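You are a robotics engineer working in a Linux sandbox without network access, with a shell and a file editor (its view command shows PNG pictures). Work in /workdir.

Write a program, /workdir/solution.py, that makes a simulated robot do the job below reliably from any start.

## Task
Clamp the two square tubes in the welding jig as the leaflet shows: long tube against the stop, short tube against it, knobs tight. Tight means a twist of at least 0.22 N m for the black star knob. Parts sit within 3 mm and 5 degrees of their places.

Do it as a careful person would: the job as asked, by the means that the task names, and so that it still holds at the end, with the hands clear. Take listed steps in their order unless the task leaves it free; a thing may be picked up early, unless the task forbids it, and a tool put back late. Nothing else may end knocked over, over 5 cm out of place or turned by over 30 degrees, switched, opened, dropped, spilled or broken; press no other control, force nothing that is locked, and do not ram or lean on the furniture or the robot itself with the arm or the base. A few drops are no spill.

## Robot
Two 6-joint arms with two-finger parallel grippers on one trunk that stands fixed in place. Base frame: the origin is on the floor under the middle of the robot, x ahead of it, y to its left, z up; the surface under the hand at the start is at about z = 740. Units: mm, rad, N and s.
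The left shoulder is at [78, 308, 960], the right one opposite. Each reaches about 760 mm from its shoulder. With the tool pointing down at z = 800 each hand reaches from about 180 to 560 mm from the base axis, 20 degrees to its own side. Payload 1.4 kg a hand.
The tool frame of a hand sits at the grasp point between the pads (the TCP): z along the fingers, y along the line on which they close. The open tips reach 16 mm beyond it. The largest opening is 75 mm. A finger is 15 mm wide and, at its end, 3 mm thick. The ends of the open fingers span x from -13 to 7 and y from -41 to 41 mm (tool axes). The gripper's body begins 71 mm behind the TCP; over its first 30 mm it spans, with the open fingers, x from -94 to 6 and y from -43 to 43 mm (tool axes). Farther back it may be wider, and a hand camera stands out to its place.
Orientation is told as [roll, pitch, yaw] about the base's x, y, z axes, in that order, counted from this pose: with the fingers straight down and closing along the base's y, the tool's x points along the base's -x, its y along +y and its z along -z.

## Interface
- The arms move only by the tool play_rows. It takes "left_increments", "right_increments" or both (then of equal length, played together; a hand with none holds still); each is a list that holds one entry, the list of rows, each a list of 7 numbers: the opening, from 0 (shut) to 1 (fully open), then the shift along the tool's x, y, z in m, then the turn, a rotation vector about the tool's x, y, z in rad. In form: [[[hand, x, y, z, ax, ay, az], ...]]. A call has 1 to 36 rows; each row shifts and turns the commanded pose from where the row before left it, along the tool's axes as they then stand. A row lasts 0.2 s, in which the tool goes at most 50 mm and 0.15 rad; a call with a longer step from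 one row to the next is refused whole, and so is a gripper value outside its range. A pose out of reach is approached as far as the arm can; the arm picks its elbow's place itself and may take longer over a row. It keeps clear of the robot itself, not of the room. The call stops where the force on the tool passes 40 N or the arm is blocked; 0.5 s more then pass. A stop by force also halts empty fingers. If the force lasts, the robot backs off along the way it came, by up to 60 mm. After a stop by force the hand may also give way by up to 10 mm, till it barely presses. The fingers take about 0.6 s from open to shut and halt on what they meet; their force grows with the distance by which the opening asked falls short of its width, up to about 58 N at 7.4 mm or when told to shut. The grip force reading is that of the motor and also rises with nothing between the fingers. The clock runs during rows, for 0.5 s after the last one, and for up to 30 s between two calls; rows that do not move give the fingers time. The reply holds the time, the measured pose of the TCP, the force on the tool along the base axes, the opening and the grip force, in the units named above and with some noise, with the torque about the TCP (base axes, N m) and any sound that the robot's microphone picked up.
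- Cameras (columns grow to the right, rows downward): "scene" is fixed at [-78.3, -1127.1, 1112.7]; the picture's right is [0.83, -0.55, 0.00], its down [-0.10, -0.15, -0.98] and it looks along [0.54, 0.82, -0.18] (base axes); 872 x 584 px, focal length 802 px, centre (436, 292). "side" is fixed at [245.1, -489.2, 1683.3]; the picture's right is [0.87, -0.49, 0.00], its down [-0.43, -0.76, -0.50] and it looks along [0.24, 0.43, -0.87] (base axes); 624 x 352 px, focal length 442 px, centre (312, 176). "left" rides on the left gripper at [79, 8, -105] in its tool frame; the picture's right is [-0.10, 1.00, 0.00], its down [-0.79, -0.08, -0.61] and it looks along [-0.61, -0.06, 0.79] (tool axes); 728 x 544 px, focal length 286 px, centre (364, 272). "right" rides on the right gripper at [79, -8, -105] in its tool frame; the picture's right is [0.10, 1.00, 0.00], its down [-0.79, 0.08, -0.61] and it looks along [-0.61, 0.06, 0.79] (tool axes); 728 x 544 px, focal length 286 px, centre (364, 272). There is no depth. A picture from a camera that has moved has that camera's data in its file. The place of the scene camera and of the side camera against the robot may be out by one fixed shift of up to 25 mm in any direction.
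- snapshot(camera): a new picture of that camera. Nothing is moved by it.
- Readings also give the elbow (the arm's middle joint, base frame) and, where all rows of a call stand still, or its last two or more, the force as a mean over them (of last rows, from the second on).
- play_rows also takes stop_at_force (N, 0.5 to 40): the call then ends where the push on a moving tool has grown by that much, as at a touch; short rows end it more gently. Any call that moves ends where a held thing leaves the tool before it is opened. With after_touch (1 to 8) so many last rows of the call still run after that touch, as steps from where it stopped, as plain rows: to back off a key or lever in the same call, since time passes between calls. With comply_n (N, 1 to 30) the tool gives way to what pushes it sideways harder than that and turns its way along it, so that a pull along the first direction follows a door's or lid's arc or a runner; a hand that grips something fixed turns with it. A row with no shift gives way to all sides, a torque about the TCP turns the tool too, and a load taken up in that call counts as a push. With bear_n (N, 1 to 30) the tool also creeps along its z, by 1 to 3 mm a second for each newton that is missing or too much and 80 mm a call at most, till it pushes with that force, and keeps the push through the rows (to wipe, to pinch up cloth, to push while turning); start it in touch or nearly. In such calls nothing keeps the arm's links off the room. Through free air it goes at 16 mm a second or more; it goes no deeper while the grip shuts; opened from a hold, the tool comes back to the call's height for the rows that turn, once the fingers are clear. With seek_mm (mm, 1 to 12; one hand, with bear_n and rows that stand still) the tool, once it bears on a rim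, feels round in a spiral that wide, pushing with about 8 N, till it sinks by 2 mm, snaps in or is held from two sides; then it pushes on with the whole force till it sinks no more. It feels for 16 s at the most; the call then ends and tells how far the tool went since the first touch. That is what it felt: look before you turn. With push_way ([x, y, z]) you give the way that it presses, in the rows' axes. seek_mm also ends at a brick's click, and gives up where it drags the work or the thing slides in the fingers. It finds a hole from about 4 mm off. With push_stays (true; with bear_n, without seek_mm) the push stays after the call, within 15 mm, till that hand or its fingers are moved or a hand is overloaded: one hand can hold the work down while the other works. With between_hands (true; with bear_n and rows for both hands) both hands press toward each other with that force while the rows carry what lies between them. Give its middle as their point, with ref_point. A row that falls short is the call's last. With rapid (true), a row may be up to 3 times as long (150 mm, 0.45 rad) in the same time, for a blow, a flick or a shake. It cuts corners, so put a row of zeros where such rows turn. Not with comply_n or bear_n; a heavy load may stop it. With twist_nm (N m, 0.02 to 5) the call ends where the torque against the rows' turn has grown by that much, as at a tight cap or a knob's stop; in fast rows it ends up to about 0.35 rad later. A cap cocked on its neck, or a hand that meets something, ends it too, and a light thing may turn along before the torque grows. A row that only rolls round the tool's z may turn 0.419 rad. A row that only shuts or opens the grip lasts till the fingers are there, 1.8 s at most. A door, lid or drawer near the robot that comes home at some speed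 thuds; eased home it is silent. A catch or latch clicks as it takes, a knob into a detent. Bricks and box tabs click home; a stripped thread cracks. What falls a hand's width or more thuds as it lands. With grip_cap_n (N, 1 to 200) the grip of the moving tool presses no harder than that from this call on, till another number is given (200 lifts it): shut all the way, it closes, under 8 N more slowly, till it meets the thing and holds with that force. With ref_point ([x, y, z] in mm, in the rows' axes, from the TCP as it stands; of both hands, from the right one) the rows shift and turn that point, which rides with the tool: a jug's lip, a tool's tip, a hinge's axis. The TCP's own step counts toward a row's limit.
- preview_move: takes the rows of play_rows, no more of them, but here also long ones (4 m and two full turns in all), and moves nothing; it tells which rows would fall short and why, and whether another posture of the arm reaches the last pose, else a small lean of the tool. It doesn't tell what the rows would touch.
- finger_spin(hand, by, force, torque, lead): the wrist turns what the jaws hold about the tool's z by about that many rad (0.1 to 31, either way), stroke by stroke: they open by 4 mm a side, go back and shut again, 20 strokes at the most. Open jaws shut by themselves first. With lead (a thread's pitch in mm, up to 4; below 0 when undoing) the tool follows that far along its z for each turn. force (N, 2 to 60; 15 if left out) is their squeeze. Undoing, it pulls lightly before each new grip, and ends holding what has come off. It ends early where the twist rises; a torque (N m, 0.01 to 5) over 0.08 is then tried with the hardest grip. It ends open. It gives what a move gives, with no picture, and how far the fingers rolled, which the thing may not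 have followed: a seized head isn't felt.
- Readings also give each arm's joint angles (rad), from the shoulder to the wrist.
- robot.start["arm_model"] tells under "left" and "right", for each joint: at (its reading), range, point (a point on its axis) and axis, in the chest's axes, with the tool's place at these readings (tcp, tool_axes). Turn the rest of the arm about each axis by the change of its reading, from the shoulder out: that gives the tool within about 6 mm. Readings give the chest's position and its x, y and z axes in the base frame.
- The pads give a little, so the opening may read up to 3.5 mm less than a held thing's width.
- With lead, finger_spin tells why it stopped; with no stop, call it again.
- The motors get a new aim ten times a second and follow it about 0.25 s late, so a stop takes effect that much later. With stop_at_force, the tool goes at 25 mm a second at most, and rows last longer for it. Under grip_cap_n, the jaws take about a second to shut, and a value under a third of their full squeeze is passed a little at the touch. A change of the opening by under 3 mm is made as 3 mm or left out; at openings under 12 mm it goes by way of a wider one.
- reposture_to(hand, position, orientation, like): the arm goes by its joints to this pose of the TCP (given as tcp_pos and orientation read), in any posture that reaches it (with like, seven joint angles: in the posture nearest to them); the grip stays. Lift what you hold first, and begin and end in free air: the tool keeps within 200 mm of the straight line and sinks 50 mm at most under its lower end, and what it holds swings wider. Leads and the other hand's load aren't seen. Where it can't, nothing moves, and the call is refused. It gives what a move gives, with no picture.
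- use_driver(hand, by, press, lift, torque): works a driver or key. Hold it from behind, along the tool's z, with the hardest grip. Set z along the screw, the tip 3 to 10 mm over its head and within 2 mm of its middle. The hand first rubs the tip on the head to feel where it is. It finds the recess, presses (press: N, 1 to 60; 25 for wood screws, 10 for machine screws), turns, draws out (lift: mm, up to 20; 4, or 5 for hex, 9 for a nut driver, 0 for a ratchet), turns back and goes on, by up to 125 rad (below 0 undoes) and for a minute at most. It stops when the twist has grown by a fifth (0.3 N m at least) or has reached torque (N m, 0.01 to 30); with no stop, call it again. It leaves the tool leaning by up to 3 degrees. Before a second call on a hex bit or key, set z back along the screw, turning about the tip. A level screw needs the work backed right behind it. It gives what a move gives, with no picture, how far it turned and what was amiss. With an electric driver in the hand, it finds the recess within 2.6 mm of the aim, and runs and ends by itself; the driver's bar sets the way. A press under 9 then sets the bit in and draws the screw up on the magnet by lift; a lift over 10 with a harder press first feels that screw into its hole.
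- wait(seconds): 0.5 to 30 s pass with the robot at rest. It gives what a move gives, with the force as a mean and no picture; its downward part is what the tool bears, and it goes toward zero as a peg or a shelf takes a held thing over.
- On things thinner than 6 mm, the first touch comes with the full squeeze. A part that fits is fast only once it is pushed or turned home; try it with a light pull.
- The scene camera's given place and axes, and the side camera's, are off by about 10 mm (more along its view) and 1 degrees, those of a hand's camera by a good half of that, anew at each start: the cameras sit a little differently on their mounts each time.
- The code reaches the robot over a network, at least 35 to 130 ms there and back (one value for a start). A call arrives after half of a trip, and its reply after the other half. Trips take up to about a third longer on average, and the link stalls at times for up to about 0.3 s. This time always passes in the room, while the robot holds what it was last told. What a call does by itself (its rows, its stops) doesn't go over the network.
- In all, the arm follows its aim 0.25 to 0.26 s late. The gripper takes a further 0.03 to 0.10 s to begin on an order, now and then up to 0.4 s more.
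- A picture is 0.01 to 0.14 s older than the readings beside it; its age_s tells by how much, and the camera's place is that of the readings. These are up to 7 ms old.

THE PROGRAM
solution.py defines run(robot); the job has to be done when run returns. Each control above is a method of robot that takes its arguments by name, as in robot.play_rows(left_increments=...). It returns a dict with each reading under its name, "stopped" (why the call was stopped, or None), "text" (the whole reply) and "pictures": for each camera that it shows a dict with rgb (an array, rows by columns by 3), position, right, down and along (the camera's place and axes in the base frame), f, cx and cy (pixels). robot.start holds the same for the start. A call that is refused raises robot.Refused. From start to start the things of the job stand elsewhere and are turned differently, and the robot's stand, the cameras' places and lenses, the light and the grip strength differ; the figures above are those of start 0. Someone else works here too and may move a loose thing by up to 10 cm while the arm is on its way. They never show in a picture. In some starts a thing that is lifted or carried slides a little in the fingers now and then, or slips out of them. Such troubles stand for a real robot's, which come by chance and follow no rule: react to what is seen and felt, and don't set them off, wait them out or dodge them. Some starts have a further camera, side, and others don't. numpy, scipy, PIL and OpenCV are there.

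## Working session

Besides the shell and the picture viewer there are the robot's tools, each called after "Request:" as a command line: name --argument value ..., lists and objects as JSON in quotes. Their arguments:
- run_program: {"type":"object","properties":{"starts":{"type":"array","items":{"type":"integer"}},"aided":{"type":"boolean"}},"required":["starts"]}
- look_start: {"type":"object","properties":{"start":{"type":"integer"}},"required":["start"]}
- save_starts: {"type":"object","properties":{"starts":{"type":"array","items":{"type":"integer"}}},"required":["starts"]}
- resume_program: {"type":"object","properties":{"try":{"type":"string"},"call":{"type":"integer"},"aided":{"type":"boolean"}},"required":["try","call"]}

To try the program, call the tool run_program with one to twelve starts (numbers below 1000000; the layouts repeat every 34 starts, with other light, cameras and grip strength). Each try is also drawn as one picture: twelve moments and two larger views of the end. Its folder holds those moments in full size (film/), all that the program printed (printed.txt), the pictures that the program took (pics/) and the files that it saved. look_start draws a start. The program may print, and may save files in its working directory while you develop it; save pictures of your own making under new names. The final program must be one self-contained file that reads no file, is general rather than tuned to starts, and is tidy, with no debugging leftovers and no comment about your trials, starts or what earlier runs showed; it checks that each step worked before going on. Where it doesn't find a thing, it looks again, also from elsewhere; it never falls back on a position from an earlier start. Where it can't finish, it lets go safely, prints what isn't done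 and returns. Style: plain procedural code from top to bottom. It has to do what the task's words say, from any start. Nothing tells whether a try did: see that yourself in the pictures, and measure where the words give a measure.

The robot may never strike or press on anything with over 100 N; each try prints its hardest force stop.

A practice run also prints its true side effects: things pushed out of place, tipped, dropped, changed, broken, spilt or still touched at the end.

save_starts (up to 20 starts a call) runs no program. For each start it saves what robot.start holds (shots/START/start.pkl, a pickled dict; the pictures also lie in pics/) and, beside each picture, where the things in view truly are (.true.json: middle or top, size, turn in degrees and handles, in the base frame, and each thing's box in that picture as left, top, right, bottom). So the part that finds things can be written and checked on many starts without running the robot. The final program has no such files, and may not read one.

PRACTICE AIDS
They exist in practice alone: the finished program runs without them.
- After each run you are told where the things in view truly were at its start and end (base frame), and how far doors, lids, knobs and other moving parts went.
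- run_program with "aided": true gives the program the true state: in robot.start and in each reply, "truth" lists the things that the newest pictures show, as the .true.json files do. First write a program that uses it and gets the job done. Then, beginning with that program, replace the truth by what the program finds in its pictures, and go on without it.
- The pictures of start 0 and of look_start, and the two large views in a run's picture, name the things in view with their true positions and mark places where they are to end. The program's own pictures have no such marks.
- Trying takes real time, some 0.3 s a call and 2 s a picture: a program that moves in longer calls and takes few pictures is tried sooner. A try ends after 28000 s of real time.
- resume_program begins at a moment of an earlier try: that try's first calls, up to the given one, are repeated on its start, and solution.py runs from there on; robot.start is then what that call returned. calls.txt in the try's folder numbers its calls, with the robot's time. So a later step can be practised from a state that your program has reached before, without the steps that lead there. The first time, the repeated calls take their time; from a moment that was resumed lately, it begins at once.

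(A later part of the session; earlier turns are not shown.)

View /workdir/v/a.png

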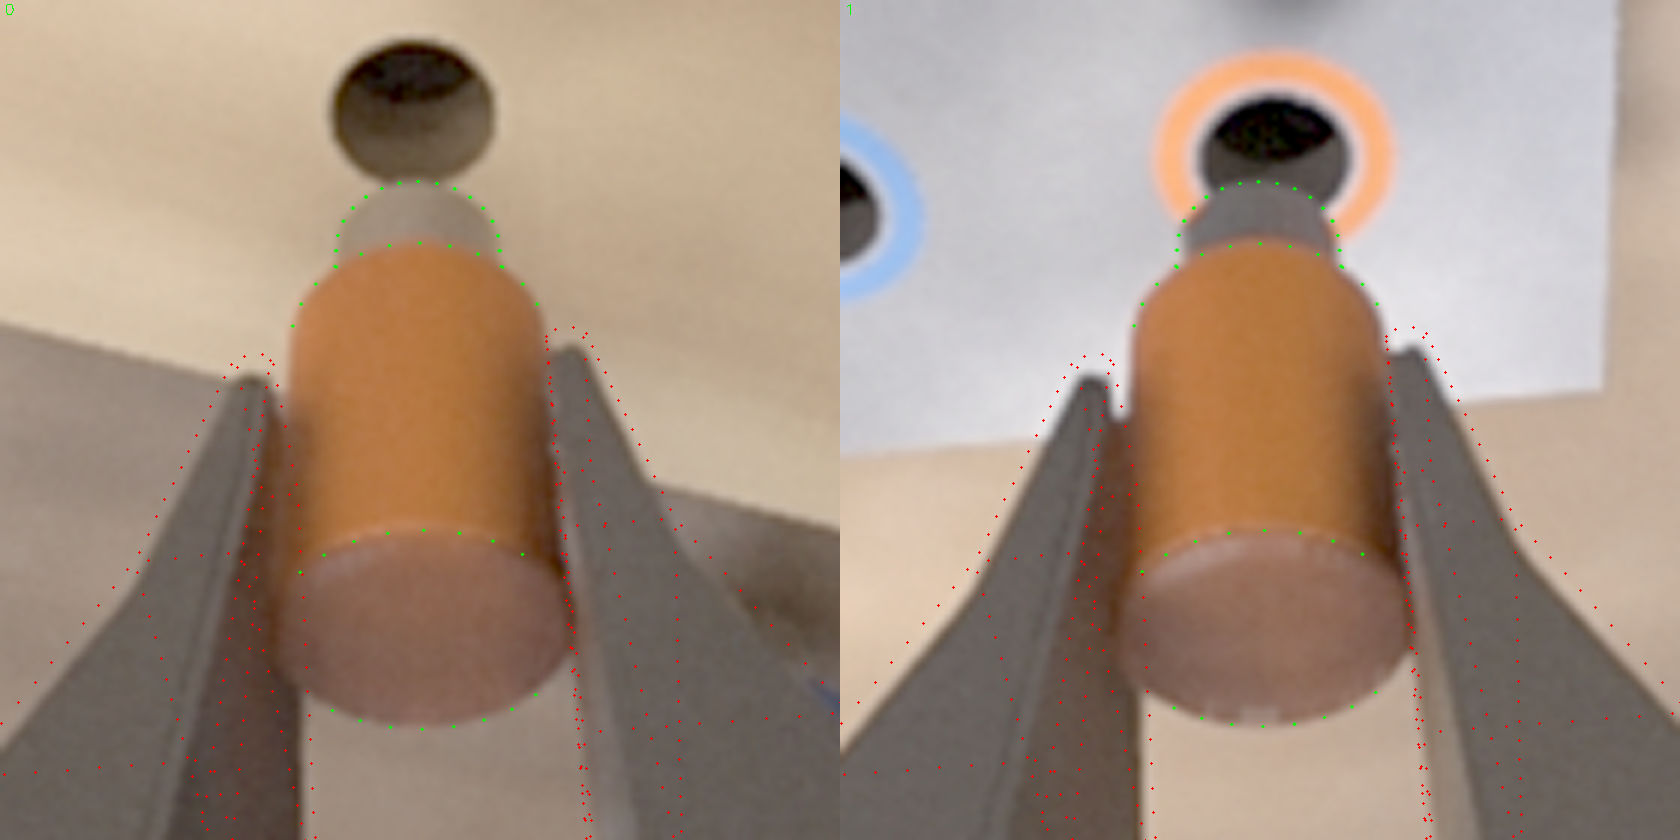

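```bash
cd /workdir && wc -l src/*.py *.py && cat src/a_geom.py src/b_arm.py
```

```text
   299 src/a_geom.py
   120 src/b_arm.py
   145 src/c_fit.py
    86 src/d_calib.py
   286 src/e_move.py
   241 src/f_find.py
   136 src/g_plan.py
    92 src/h_act.py
    28 src/i_job.py
    12 a1.py
    27 a10.py
    12 a11.py
    39 a2.py
    26 a3.py
    50 a4.py
    36 a5.py
    37 a6.py
     7 a7.py
    17 a8.py
    23 a9.py
    21 b1.py
    65 base.py
    11 build.py
    31 dbg.py
    44 dev.py
    12 plot.py
    17 sheet.py
  1475 solution.py
    12 t1.py
    18 t10.py
    21 t11.py
    49 t12.py
    43 t13.py
    12 t14.py
    16 t15.py
     7 t16.py
    12 t17.py
     8 t2.py
    12 t3.py
    34 t4.py
    14 t5.py
    12 t6.py
     8 t7.py
    21 t8.py
    18 t9.py
    14 truth.py
    30 x1.py
    12 x2.py
    11 x3.py
     9 x4.py
  3788 total
"""Clamp two square tubes in the welding jig, in the order of the leaflet.

All poses are 4x4 matrices in millimetres in the jig's frame: the origin is the middle of
the plate's top, x points away from the yellow stripe and z up. Each arm calibrates itself
against the plate's hole pattern. Parts are found by fitting their edges in the pictures of
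the hand cameras, and are regripped or passed on where one grip can't take them to their place.
"""
import functools
import itertools

import cv2
import numpy as np
from scipy.optimize import least_squares
from scipy.spatial import ConvexHull
from scipy.spatial.transform import Rotation

PI = np.pi
DEG = PI / 180
X, Y, Z = np.eye(3)
HANDS = ("left", "right")
BENCH = -26.0
SLAB = 18.0
PIN = 16.0


class Record:
    """A bundle of named values."""

    def __init__(self, **fields):
        self.__dict__.update(fields)


class Trouble(Exception):
    """A step did not work out."""


# ---------------------------------------------------------------- geometry

def turn(axis, angle):
    return cv2.Rodrigues(np.asarray(axis, float) * angle)[0]


def frame(place=(0, 0, 0), axes=None):
    pose = np.eye(4)
    pose[:3, 3] = place
    if axes is not None:
        pose[:3, :3] = axes
    return pose


def spins(axis, angles):
    """A stack of turns about the x, y or z axis."""
    first, second = (axis + 1) % 3, (axis + 2) % 3
    axes = np.zeros(np.shape(angles) + (3, 3))
    axes[..., axis, axis] = 1
    axes[..., first, first] = axes[..., second, second] = np.cos(angles)
    axes[..., second, first] = np.sin(angles)
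    axes[..., first, second] = -np.sin(angles)
    return axes


def frames(places, axes):
    poses = np.zeros(np.broadcast_shapes(np.shape(places)[:-1], np.shape(axes)[:-2]) + (4, 4))
    poses[..., :3, :3], poses[..., :3, 3], poses[..., 3, 3] = axes, places, 1
    return poses


def spun(axis, angle, place=(0, 0, 0)):
    return frame(place, turn(axis, angle))


def inverse(pose):
    return frame(-pose[:3, :3].T @ pose[:3, 3], pose[:3, :3].T)


def carry(pose, points):
    return np.asarray(points, float) @ pose[:3, :3].T + pose[:3, 3]


def carry_all(poses, points):
    return points @ np.swapaxes(poses[:, :3, :3], 1, 2) + poses[:, None, :3, 3]


def unit(vectors):
    return vectors / np.maximum(np.linalg.norm(vectors, axis=-1, keepdims=True), 1e-9)


def size(vector):
    return float(np.linalg.norm(vector))


def rotation_vector(axes):
    return Rotation.from_matrix(axes).as_rotvec()


def shifted(poses, shifts):
    return frames(poses[..., :3, 3] + shifts, poses[..., :3, :3])


def nudged(pose, change, pivot):
    """The pose shifted by change[:3] and turned by change[3:] about the pivot."""
    axes = turn(change[3:], 1)
    return frame(pivot + change[:3] - axes @ pivot, axes) @ pose


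def difference(pose, origin, pivot):
    """The change that takes origin to pose, for a pivot in their own frame."""
    return np.r_[carry(pose, pivot) - carry(origin, pivot),
                 rotation_vector(pose[:3, :3] @ origin[:3, :3].T)]


def slope(pose):
    return float(np.arccos(np.clip(pose[2, 2], -1, 1)))


def heading(pose):
    return float(np.arctan2(pose[1, 0], pose[0, 0]))


# ---------------------------------------------------------------- shapes

def circle(radius, z, middle=(0, 0), count=28):
    angles = np.arange(count) * 2 * PI / count
    return np.c_[middle[0] + radius * np.cos(angles), middle[1] + radius * np.sin(angles),
                 np.full(count, float(z))]


def rectangle(x0, x1, y0, y1, z):
    return np.array([[x0, y0, z], [x1, y0, z], [x1, y1, z], [x0, y1, z]], float)


def edge_points(start, end, first, second, step):
    """Points along an edge: place, direction, and the normals of the two faces."""
    count = max(1, round(size(end - start) / step))
    places = start + np.outer((np.arange(count) + 0.5) / count, end - start)
    return np.c_[places, np.tile(np.r_[unit(end - start), first, second], (count, 1))]


def marking(outline, normal, step=2.5):
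    ends = np.roll(outline, -1, 0)
    return np.vstack([edge_points(a, b, normal, normal, step) for a, b in zip(outline, ends)])


def loft_edges(low, high, step=2.5):
    """Edges of the body between two outlines that run anticlockwise about low -> high."""
    up = unit(high.mean(0) - low.mean(0))
    next_low, next_high = np.roll(low, -1, 0), np.roll(high, -1, 0)
    sides = unit(np.cross(next_low - low, high - low))
    edges = []
    for i, side in enumerate(sides):
        edges += [edge_points(low[i], next_low[i], -up, side, step),
                  edge_points(high[i], next_high[i], up, side, step),
                  edge_points(low[i], high[i], sides[i - 1], side, step)]
    return np.vstack(edges)


def solid(corners):
    """A convex body: its corners and the planes that bound it."""
    hull = ConvexHull(corners)
    planes = np.unique(hull.equations.round(4), axis=0)
    return Record(corners=hull.points[hull.vertices], planes=planes)


def block(x0, x1, y0, y1, z0, z1):
    return solid(np.vstack([rectangle(x0, x1, y0, y1, z0), rectangle(x0, x1, y0, y1, z1)]))


def shape(lofts, marks=(), solids=None, step=2.5):
    """A rigid thing made of lofts; solids stand in for them where they aren't convex."""
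    edges = np.vstack([loft_edges(low, high, step) for low, high in lofts] + list(marks))
    bend = np.sum(edges[:, 6:9] * edges[:, 9:12], axis=1)
    solids = solids or [solid(np.vstack(loft)) for loft in lofts]
    corners = np.vstack([body.corners for body in solids])
    low, high = corners.min(0), corners.max(0)
    return Record(edges=edges, sharp=(bend < 0.85) | (bend > 0.99999), solids=solids, corners=corners,
                  bounds=[block(*np.c_[low, high].ravel())], middle=(low + high) / 2, radius=size(high - low) / 2)


def profile(points, x):
    return np.array([[x, y, z] for y, z in points], float)


def pin_lofts():
    return [(circle(7.8, -14.5), circle(7.8, 0)), (circle(6.3, -PIN), circle(7.8, -14.5))]


def cradle_shape():
    wall = [(13.1, 8), (13.1, 20.4), (14.8, 24), (19, 24), (19, 0)]
    outline = wall[::-1] + [(-y, z) for y, z in wall]
    solids = [block(-11, 11, -19, 19, 0, 8), solid(np.vstack(sum(pin_lofts(), ())))]
    solids += [solid([[x, side * y, z] for y, z in wall + [(13.1, 0)] for x in (-11, 11)]) for side in (-1, 1)]
    return shape([(profile(outline, -11), profile(outline, 11)), *pin_lofts()], solids=solids, step=2)


def stop_shape():
    body = (circle(11.5, 0), circle(11.5, 34))
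    return shape([body, *pin_lofts()], solids=[solid(np.vstack(body)), solid(np.vstack(sum(pin_lofts(), ())))])


def knob_shape():
    radii = 16.2 + 1.5 * np.cos(np.arange(36) * PI / 3)
    star = circle(1, 0, count=36) * radii[:, None]
    under, over = star + 14 * Z, star + np.outer(np.minimum(43 - radii, 28), Z)
    hub = (circle(10, 0), circle(10, 14))
    solids = [solid(np.vstack(hub)), solid(np.vstack([circle(14.5, 14, count=12), circle(14.5, 28, count=12)]))]
    solids += [solid(np.vstack([ring[(lobe + np.array([-1, 0, 1, 17, 18, 19])) % 36] for ring in (under, over)]))
               for lobe in (0, 6, 12)]
    marks = [marking(circle(4.1, 28, count=12), Z), marking(circle(4.6, 0, count=12), -Z), marking(circle(15, 28), Z)]
    return shape([(under, over), hub], marks, solids)


def tube_shape(length):
    square = [(-12.5, -12.5), (12.5, -12.5), (12.5, 12.5), (-12.5, 12.5)]
    return shape([(profile(square, -length / 2), profile(square, length / 2))], step=3)


def bridge_shape():
    outline = [(-72, 0), (-64.5, 0), (-64.5, 33), (64.5, 33), (64.5, 0), (72, 0), (72, 41), (-72, 41)]
    solids = [block(-11, 11, -72, 72, 33, 41), block(-11, 11, -72, -64.5, 0, 33), block(-11, 11, 64.5, 72, 0, 33)]
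    marks = [marking(circle(4.6, z, (0, y), 16), normal, 2) for y in (-45, 45) for z, normal in ((41, Z), (33, -Z))]
    return shape([(profile(outline, -11), profile(outline, 11))], marks, solids, step=3)


def slab_shape(depth, width):
    low, high = (rectangle(-depth / 2, depth / 2, -width / 2, width / 2, z) for z in (0, SLAB))
    return shape([], [marking(high, Z, 8)], [solid(np.vstack([low, high]))])


HOLES = np.array([[x, y, 0.0] for x in (-50, 0, 50) for y in (-100, -50, 0, 50, 100)])
RINGS = [(50, 50), (50, -50), (0, 0), (-50, 0), (50, 100)]
STUDS = [(-25, 45), (-25, -45)]
STUD_TOP = 55.0


def plate_shape():
    slab = (rectangle(-85, 85, -135, 135, -12), rectangle(-85, 85, -135, 135, 0))
    marks = [marking(circle(8.15, 0, hole, 16), Z) for hole in HOLES]
    marks += [marking(circle(12.6, 0, ring, 16), Z, 5) for ring in RINGS]
    marks.append(marking(rectangle(-82.4, -71.9, -131, 131, 0), Z, 6))
    solids = [block(-85, 85, -135, 135, BENCH, 0)]
    solids += [solid(np.vstack([circle(4.6, z, stud, 8) for z in (0, STUD_TOP)])) for stud in STUDS]
    plate = shape([slab], marks, solids, step=8)
    on_top = plate.edges[:, 2] > -0.1
    plate.edges, plate.sharp = plate.edges[on_top], plate.sharp[on_top]
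    return plate


SHAPES = {"plate": plate_shape(), "board": slab_shape(280, 240), "rack": slab_shape(240, 160),
          "cradle": cradle_shape(), "stop": stop_shape(), "knob": knob_shape(),
          "long tube": tube_shape(200), "short tube": tube_shape(120), "bridge": bridge_shape(),
          "leaflet": shape([(rectangle(200, 590, -270, 222, BENCH), rectangle(200, 590, -270, 222, 300))], step=500)}
SHAPES["cradle"].core = np.array([[x, y, z] for x in (-6, 6) for y, z in ((0, 3), (-16, 6), (16, 6), (-16, 17), (16, 17))])
SHAPES["stop"].core = np.vstack([circle(6, z, count=4) for z in (8, 26)])
SHAPES["knob"].core = circle(10, 20, count=8)
SHAPES["bridge"].core = np.outer(np.arange(-60, 61, 15), Y) + 37 * Z
SHAPES["long tube"].core = np.outer(np.arange(-80, 81, 20), X)
SHAPES["short tube"].core = np.outer(np.arange(-40, 41, 10), X)

# Sections of a finger: z, x of its far edge, and its thickness.
FINGER = [(16, -8, 3), (-10, -30, 7.5), (-30, -50, 15.5), (-44, -78, 21.5), (-52, -94, 25), (-66, -94, 25)]
FINGER_FRONT = 6.0
FULL_OPENING = 75.0


def finger_sections(width, side):
    inner = side * width / 2
    return [rectangle(far, FINGER_FRONT, inner, inner + side * thick, z) for z, far, thick in FINGER]


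def hand_solids(width):
    """Fingers and body of a gripper in its tool frame."""
    solids = [block(-94, 7, -52, 52, -101, -63)]
    for side in (-1, 1):
        sections = finger_sections(width, side)
        solids += [solid(np.vstack(pair)) for pair in zip(sections, sections[1:])]
    return solids


def surface(corners, step):
    """Points on the faces of a body with eight corners, given as two rings of four."""
    counts = [int(np.ceil(size(corners[k] - corners[0]) / step)) + 1 for k in (1, 3, 4)]
    grid = np.stack(np.meshgrid(*[np.linspace(0, 1, count) for count in counts]), -1).reshape(-1, 3)
    u, v, w = grid[np.any((grid == 0) | (grid == 1), axis=1)].T
    ring = np.c_[(1 - u) * (1 - v), u * (1 - v), u * v, (1 - u) * v]
    return np.c_[ring * (1 - w[:, None]), ring * w[:, None]] @ corners


@functools.lru_cache
def hand_points(width):
    """Points on the fingers, body, wrist and camera of a gripper."""
    boxes = [(-94, 7, -52, 52, -101, -66), (-84, -4, -40, 40, -200, -101), (73, 97, -20, 20, -125, -101)]
    points = [surface(np.vstack([rectangle(*box[:4], z) for z in box[4:]]), 20) for box in boxes]
    for side in (-1, 1):
        sections = finger_sections(width, side)
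        points += [surface(np.vstack(pair), step) for pair, step in
                   zip(zip(sections, sections[1:]), (6, 8, 12, 16, 20))]
    return np.unique(np.vstack(points).round(1), axis=0)


# ---------------------------------------------------------------- the arms' kinematics

SIDE = {"left": 1, "right": -1}
TOOL_DOWN = np.diag([-1.0, 1.0, -1.0])
WRIST_TO_TCP = np.array([44, 0, 166.3])
UPPER_ARM, FOREARM, CRANK, WRIST_LINK = 264.0, np.hypot(245, 60), np.arctan2(60, 245), 74.0
JOINT_LOW = np.array([-2.2, -0.9, CRANK + 0.2, -1.49, -1.49, -2.01])
JOINT_HIGH = np.array([2.2, 2.0, 2.75, 1.49, 1.49, 2.01])
FRICTION_LAG = np.array([3, 7, 9, 7, 4, 5]) * 1e-3

# How an arm differs from its readings: base (6), joint zeros (5), sag (4), play (6), camera (6).
USUAL_FLAWS = np.r_[np.zeros(11), np.array([0.04, 0.04, 0.36, 0.8, -0.09, -0.02, 0, -0.02, -0.045, -0.05]) * DEG,
                    np.zeros(6)]
FLAW_SPREADS = np.r_[60, 60, 20, np.array([1.2, 1.2, 10, 2, 2, 2.5, 2.5, 3, 0.03, 0.04, 0.2, 0.3]) * DEG,
                     np.full(6, 0.03 * DEG), 5, 5, 5, np.full(3, 0.6 * DEG)]


def shoulder(hand):
    return np.array([60.0, 300.0 * SIDE[hand], 960.0])


def linkage(hand, joints):
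    """The tool's pose in the base frame, and a point on and the direction of each joint's axis."""
    axes = spins(2, joints[..., 0])
    place = shoulder(hand) + 0 * axes[..., 0]
    pivots, directions = [place], [axes[..., 2]]
    links = [(20, 0, 0), (0, 0, UPPER_ARM), (245, 0, 60), (0, 0, -WRIST_LINK), (0, 0, 0)]
    for joint, (link, axis, zero) in enumerate(zip(links, (1, 1, 1, 0, 2), (0, PI / 2, PI / 2, 0, 0)), 1):
        place = place + axes @ np.array(link, float)
        pivots.append(place)
        directions.append(axes[..., axis])
        axes = axes @ spins(axis, joints[..., joint] - zero)
    axes = axes @ TOOL_DOWN
    return frames(place + axes @ WRIST_TO_TCP, axes), np.stack(pivots, -2), np.stack(directions, -2)


def forward(hand, joints):
    return linkage(hand, joints)[0]


def backward(hand, poses):
    """Joint angles for tool poses in the base frame; those out of reach get a straight elbow."""
    wrist = poses[..., :3, 3] - poses[..., :3, :3] @ WRIST_TO_TCP - shoulder(hand)
    swing = np.arctan2(wrist[..., 1], wrist[..., 0])
    rest = spins(2, -swing) @ poses[..., :3, :3] @ TOOL_DOWN
    pitch = np.arctan2(rest[..., 0, 2], rest[..., 2, 2])
    out = np.hypot(wrist[..., 0], wrist[..., 1]) + WRIST_LINK * np.sin(pitch) - 20
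    up = wrist[..., 2] + WRIST_LINK * np.cos(pitch)
    bend = np.arccos(np.clip((out ** 2 + up ** 2 - UPPER_ARM ** 2 - FOREARM ** 2) / (2 * UPPER_ARM * FOREARM), -1, 1))
    lift = np.arctan2(out, up) - np.arctan2(FOREARM * np.sin(bend), UPPER_ARM + FOREARM * np.cos(bend))
    return np.stack([swing, lift, bend + CRANK, pitch + PI - lift - bend - CRANK,
                     np.arcsin(np.clip(-rest[..., 1, 2], -1, 1)), np.arctan2(rest[..., 1, 0], rest[..., 1, 1])], -1)


def gravity_torques(hand, joints):
    """What the arm's own weight puts on each joint, in N m."""
    tool, pivots, directions = linkage(hand, joints)
    wrist, along = pivots[..., 4, :], tool[..., :3, 2]
    masses = [(1.4, pivots[..., 1:3, :].mean(-2)), (1.0, pivots[..., 2:4, :].mean(-2)), (0.45, wrist),
              (0.35, wrist + 25 * along), (0.7, wrist + 80 * along)]
    torques = np.zeros(joints.shape)
    for carriers, (mass, middle) in enumerate(masses, 2):
        moments = np.cross(middle[..., None, :] - pivots, -9.81e-3 * mass * Z)
        torques[..., :carriers] += np.sum(moments * directions, -1)[..., :carriers]
    return torques


def joint_errors(hand, flaws, joints, sense):
    sag = gravity_torques(hand, joints) * np.r_[0, flaws[11:15], 0]
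    return np.r_[0, flaws[6:11]] + sag + flaws[15:21] * sense


def base_pose(arm, flaws):
    """The robot's base frame, as this arm sees it in the jig's frame."""
    return arm.base @ nudged(np.eye(4), flaws[:6], shoulder(arm.hand))


def true_tool(arm, joints, sense=0, flaws=None):
    """Where the tool really is at these readings."""
    flaws = arm.flaws if flaws is None else flaws
    return base_pose(arm, flaws) @ forward(arm.hand, joints + joint_errors(arm.hand, flaws, joints, sense))


def solve(arm, poses):
    """The readings at which the tool really has these poses, and which of them can be reached."""
    bent = backward(arm.hand, inverse(base_pose(arm, arm.flaws)) @ poses)
    joints = bent - joint_errors(arm.hand, arm.flaws, bent, 0)
    joints = bent - joint_errors(arm.hand, arm.flaws, joints, 0)
    return joints, within_limits(joints) & (bent[..., 2] > CRANK + 0.1)


def within_limits(joints):
    return np.all((joints > JOINT_LOW) & (joints < JOINT_HIGH), axis=-1)


def orthonormal(columns):
    left, _, right = np.linalg.svd(np.transpose(columns))
    return left @ right


def camera_mount(hand, flaws=np.zeros(27)):
    side = SIDE[hand]
    axes = orthonormal([[-0.0975 * side, 0.9952, 0], [-0.787, -0.077 * side, -0.6121],
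                        [-0.6092, -0.0596 * side, 0.7908]])
    return frame([79.2, 7.8 * side, -105] + flaws[21:24], turn(flaws[24:27], 1) @ axes)


def joints_read(hand, reply):
    angles, side = reply[hand + "_joint angles"], SIDE[hand]
    return np.array([-side * angles[0], angles[1], angles[3], angles[4], side * (angles[5] - PI / 2), side * angles[6]])


def refined(hand, joints, pose):
    """The coarse joint readings, brought into line with a finer reading of the tool's pose."""
    tool, pivots, directions = linkage(hand, joints)
    rates = np.r_[np.cross(directions, tool[:3, 3] - pivots).T, 200 * directions.T]
    change = difference(pose, tool, np.zeros(3)) * [1, 1, 1, 200, 200, 200]
    return joints + np.linalg.solve(rates.T @ rates + 30 ** 2 * np.eye(6), rates.T @ change)
```

```bash
cd /workdir && cat src/c_fit.py src/d_calib.py
```

```text
# ---------------------------------------------------------------- fitting edges

def project(view, points):
    """Pixels and depths of points."""
    local = (points - view.camera[:3, 3]) @ view.camera[:3, :3]
    depth = np.maximum(local[..., 2], 1e-3)
    return local[..., :2] / depth[..., None] * view.focal + view.centre, depth


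def rays(view, pixels):
    pixels = np.asarray(pixels, float)
    local = np.concatenate([(pixels - view.centre) / view.focal, np.ones(pixels.shape[:-1] + (1,))], -1)
    return local @ view.camera[:3, :3].T


def on_level(view, pixels, z):
    """Where the rays of pixels meet a level plane."""
    along, eye = rays(view, pixels), view.camera[:3, 3]
    return eye + along * ((z - eye[2]) / np.minimum(along[..., 2:], -1e-3))


def sample(image, pixels):
    pixels = pixels.astype(np.float32)
    return cv2.remap(image, pixels[..., 0], pixels[..., 1], cv2.INTER_LINEAR,
                     borderMode=cv2.BORDER_REPLICATE).astype(np.float32)


def hidden(points, eye, solids, margin):
    """Which points the solids, grown by the margin, hide from the eye."""
    covered = np.zeros(len(points), bool)
    for body in solids:
        outside = points @ body.planes[:, :3].T + body.planes[:, 3] - margin
        rate = (eye - points) @ body.planes[:, :3].T
        crossing = -outside / np.where(np.abs(rate) < 1e-9, 1e-9, rate)
        enter = np.where(rate < 0, crossing, 0).max(1)
        leave = np.where(rate >= 0, crossing, 1).min(1)
        covered |= np.minimum(leave, 1) > np.maximum(enter, 0)
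    return covered


def in_sight(view, points, others):
    """Which points lie in the picture, behind neither the hand nor other things."""
    pixels, depth = project(view, points)
    height, width = view.clear.shape
    seen = (depth > 20) & np.all((pixels > 4) & (pixels < [width - 5, height - 5]), axis=1)
    columns, rows = np.clip(pixels.round(), 0, [width - 1, height - 1]).astype(int).T
    doubtful = seen & ~view.clear[rows, columns]
    if doubtful.any():
        into = inverse(view.tool)
        seen[doubtful] = ~hidden(carry(into, points[doubtful]), carry(into, view.camera[:3, 3]), view.hand, 1.5)
    for thing in [*others, *view.held]:
        into, model = inverse(thing.pose), SHAPES[thing.kind]
        local, eye = carry(into, points[seen]), carry(into, view.camera[:3, 3])
        near = hidden(local, eye, model.bounds, thing.halo)
        if near.any():
            near[near] = hidden(local[near], eye, model.solids, thing.halo)
            seen[seen] = ~near
    return seen


def visible_edges(view, model, pose, others):
    eye = carry(inverse(pose), view.camera[:3, 3])
    sight = eye - model.edges[:, :3]
    first = np.sum(sight * model.edges[:, 6:9], axis=1) > 0
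    second = np.sum(sight * model.edges[:, 9:12], axis=1) > 0
    edges = model.edges[(first != second) | (first & model.sharp)]
    edges = edges[~hidden(edges[:, :3], eye, model.solids, -0.2)]
    return edges[in_sight(view, carry(pose, edges[:, :3]), others)]


def find_edges(view, pixels, across, spread):
    """Along each line, the offset of the likeliest edge and how clear that edge is."""
    reach = int(np.ceil(2.5 * spread)) + 2
    offsets = np.arange(-reach, reach + 0.1, 0.5)
    lines = pixels[:, None] + offsets[:, None] * across[:, None]
    along = across[:, None, ::-1] * [1, -1]
    colours = sample(view.image, lines + 0.8 * along) + sample(view.image, lines - 0.8 * along)
    change = (colours[:, 3:] - colours[:, :-3]) / (colours[:, 3:] + colours[:, :-3] + 100).mean(2, keepdims=True) ** 0.5
    grey = change.mean(2)
    strength = np.sqrt(grey ** 2 + 2 * ((change - grey[..., None]) ** 2).sum(2))
    before, here, after = strength[:, :-2], strength[:, 1:-1], strength[:, 2:]
    places = offsets[2:-3] + 0.25 + 0.25 * (after - before) / np.maximum(2 * here - before - after, 1e-6)
    clarity = np.where((here >= before) & (here > after), here ** 2 / (here ** 2 + 0.4), 0)
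    best = np.argmax(clarity * here ** 0.3 * np.exp(-0.5 * np.minimum((places / spread) ** 2, 50)), axis=1)
    rows = np.arange(len(pixels))
    clarity = clarity[rows, best]
    return np.where(clarity > 0, places[rows, best], 0), clarity


def edge_equations(view, edges, pose, pivot, spread):
    """Offsets of the picture's edges from the model's, and their rates with a nudge."""
    points = carry(pose, edges[:, :3])
    pixels, depth = project(view, points)
    along = unit(project(view, points + 0.1 * edges[:, 3:6] @ pose[:3, :3].T)[0] - pixels)
    across = along[:, ::-1] * [1, -1]
    offsets, clarity = find_edges(view, pixels, across, spread)
    radial = np.sum(across * (pixels - view.centre), axis=1)
    pull = np.c_[across * view.focal, -radial] / depth[:, None] @ view.camera[:3, :3].T
    return np.c_[pull, np.cross(points - pivot, pull)], offsets, clarity


def leeway(shift, angle, axes=np.eye(3)):
    """The weight of a guess that holds to so many mm and degrees along the given axes."""
    spreads = np.r_[np.broadcast_to(shift, 3), np.broadcast_to(angle, 3) * DEG]
    basis = np.kron(np.eye(2), axes)
    return basis @ np.diag(spreads ** -2.0) @ basis.T


def fit_pose(views, model, guess, prior, others=(), spreads=(4, 3, 2, 1.5, 1, 1), slack=0.8):
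    """Move the model from the guess onto the edges in the views, each of which may be off by the slack."""
    give = np.diag(np.repeat([slack, 0.15 * DEG * slack], 3) ** 2)
    fit = Record(pose=guess, score=0.0, count=0, weight=np.zeros((6, 6)))
    errors = {view: np.zeros(6) for view in views}
    for step, spread in enumerate(spreads):
        pivot = carry(fit.pose, model.middle)
        if step % 3 == 0:
            seen = {view: visible_edges(view, model, fit.pose, others) for view in views}
        found = {view: edge_equations(view, edges, nudged(fit.pose, errors[view], pivot), pivot, spread)
                 for view, edges in seen.items() if len(edges)}
        if not found:
            break
        drift = difference(fit.pose, guess, model.middle)
        moves = {view: np.zeros(6) for view in found}
        for _ in range(3):
            terms = {}
            for view, (rates, offsets, clarity) in found.items():
                trusted = rates.T * 0.3 * clarity / (1 + ((offsets - rates @ moves[view]) / spread) ** 2) ** 2
                soften = np.linalg.inv(np.eye(6) + trusted @ rates @ give)
                terms[view] = soften @ trusted @ rates, soften @ trusted @ (offsets + rates @ errors[view])
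            fit.weight, pull = map(sum, zip(*terms.values()))
            change = np.linalg.solve(fit.weight + prior, pull - prior @ drift)
            moves = {view: change + give @ (pull - weight @ change) - errors[view] for view, (weight, pull) in terms.items()}
        marks = [clarity * np.exp(-0.5 * (offsets - rates @ moves[view]) ** 2) for view, (rates, offsets, clarity) in found.items()]
        for view in found:
            errors[view] = errors[view] + moves[view] - change
        fit.pose = nudged(fit.pose, change, pivot)
        fit.score, fit.count = float(np.concatenate(marks).mean()), sum(map(len, marks))
    return fit


def best_of(fits):
    """The fit that the pictures bear out best; one with few edges in sight counts for less."""
    return max(fits, key=lambda fit: fit.score * fit.count / (fit.count + 20))


# ---------------------------------------------------------------- the plate as each arm's gauge

def flatten(view, z, low, high, step):
    """The picture as seen from straight above at one level, and where it is valid."""
    grid = np.meshgrid(np.arange(low[0], high[0], step), np.arange(low[1], high[1], step), [z], indexing="ij")
    pixels, depth = project(view, np.stack(grid, -1)[:, :, 0])
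    pixels = np.where(depth[..., None] > 20, pixels, -10).astype(np.float32)
    valid = cv2.remap(view.clear.astype(np.uint8), pixels[..., 0], pixels[..., 1], cv2.INTER_NEAREST) > 0
    return sample(view.image, pixels), valid


def disc(radius, reach):
    offsets = np.arange(-reach, reach + 1)
    inside = np.clip(radius + 0.5 - np.hypot(*np.meshgrid(offsets, offsets)), 0, 1)
    return (inside / inside.sum()).astype(np.float32)


def find_plate(view, middle, reach):
    """The plate's pose from its grid of dark holes, searched within reach of a place."""
    step, low = 2.0, middle[:2] - reach - 140
    flat, valid = flatten(view, middle[2], low, middle[:2] + reach + 140, step)
    grey = np.log(flat.max(2) + 8)
    angles = np.arange(12) * PI / 6
    around = np.stack([np.roll(cv2.blur(grey, (2, 2)), (round(7 * np.cos(a)), round(7 * np.sin(a))), (0, 1))
                       for a in angles])
    darker = np.sort(around, axis=0)[2] - cv2.filter2D(grey, -1, disc(2.5, 3))
    holes = np.clip(darker / 0.4, 0, 1) * cv2.erode(valid.astype(np.uint8), np.ones((9, 9)))
    holes = cv2.blur(cv2.dilate(holes.astype(np.float32), np.ones((2, 2))), (3, 3))
    rows, columns = holes.shape
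    found = []
    for angle, scale in itertools.product(np.arange(-90, 90, 3) * DEG, (0.9, 0.95, 1, 1.05, 1.1)):
        spots = 70 + np.round(HOLES @ turn(Z, angle).T * scale / step).astype(int)
        votes = sum(holes[i:rows - 140 + i, j:columns - 140 + j] for i, j, _ in spots)
        peak = np.unravel_index(votes.argmax(), votes.shape)
        found.append((votes.max(), angle, scale, np.r_[low + step * (np.array(peak) + 70), middle[2]]))
    eye, plate = view.camera[:3, 3], SHAPES["plate"]
    guesses = [frame(middle)] + [spun(Z, angle, eye + (place - eye) / scale)
                                 for _, angle, scale, place in sorted(found, key=lambda entry: -entry[0])[:4]]
    best = best_of(fit_pose([view], plate, guess, leeway(20, 6), (), (4, 4, 3, 3, 2, 2, 1), 0) for guess in guesses)
    best = best_of(fit_pose([view], plate, best.pose @ spun(Z, half, hole), leeway(5, 2), (), (2, 1), 0)
                   for half in (0, PI) for hole in HOLES)
    return fit_pose([view], plate, best.pose, leeway(5, 2), slack=0)


def sight_plate(arm, view, fit):
    """Keep a view of the plate as evidence of the arm's flaws."""
    weight = fit.weight @ np.linalg.inv(np.eye(6) + np.linalg.inv(leeway(0.3, 0.08)) @ fit.weight)
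    values, vectors = np.linalg.eigh((weight + weight.T) / 2)
    arm.sightings.append(Record(joints=view.joints, sense=view.sense, camera=inverse(fit.pose) @ view.camera,
                                gauge=np.sqrt(np.maximum(values, 0))[:, None] * vectors.T))


def calibrate(arm):
    """Fit the arm's flaws to all its sightings of the plate."""
    joints, senses, cameras, gauges = (np.array([getattr(sighting, name) for sighting in arm.sightings])
                                       for name in ("joints", "sense", "camera", "gauge"))
    plates, pivot = np.linalg.inv(cameras), SHAPES["plate"].middle

    def misfits(scaled):
        flaws = USUAL_FLAWS + scaled * FLAW_SPREADS
        seen = true_tool(arm, joints, senses, flaws) @ camera_mount(arm.hand, flaws) @ plates
        changes = np.c_[seen[:, :3, :3] @ pivot + seen[:, :3, 3] - pivot, rotation_vector(seen[:, :3, :3])]
        errors = np.einsum("nij,nj->ni", gauges, changes)
        return np.r_[(errors / (1 + (errors ** 2).sum(1, keepdims=True) / 20) ** 0.4).ravel(), scaled]

    best = least_squares(misfits, (arm.flaws - USUAL_FLAWS) / FLAW_SPREADS, method="lm", max_nfev=600)
    arm.flaws = USUAL_FLAWS + best.x * FLAW_SPREADS
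    arm.misfit = float(np.sqrt(np.mean(best.fun[:-len(best.x)] ** 2)))


def make_view(arm, picture):
    """A picture with the true pose of its camera."""
    reported = frame(picture["position"], orthonormal([picture[name] for name in ("right", "down", "along")]))
    joints = refined(arm.hand, arm.joints, reported @ inverse(camera_mount(arm.hand)))
    tool = true_tool(arm, joints, arm.sense)
    view = Record(image=picture["rgb"], focal=picture["f"], centre=np.array([picture["cx"], picture["cy"]]) - 0.5,
                  camera=tool @ camera_mount(arm.hand, arm.flaws), tool=tool, joints=joints, sense=arm.sense,
                  hand=hand_solids(arm.width), held=[], arm=arm)
    covered = np.zeros(view.image.shape[:2], np.uint8)
    for body in view.hand:
        pixels = project(view, carry(tool, body.corners))[0]
        cv2.fillConvexPoly(covered, cv2.convexHull(np.clip(pixels, -2e3, 2e3).round().astype(np.int32)), 1)
    view.clear = cv2.dilate(covered, np.ones((15, 15))) == 0
    return view
```

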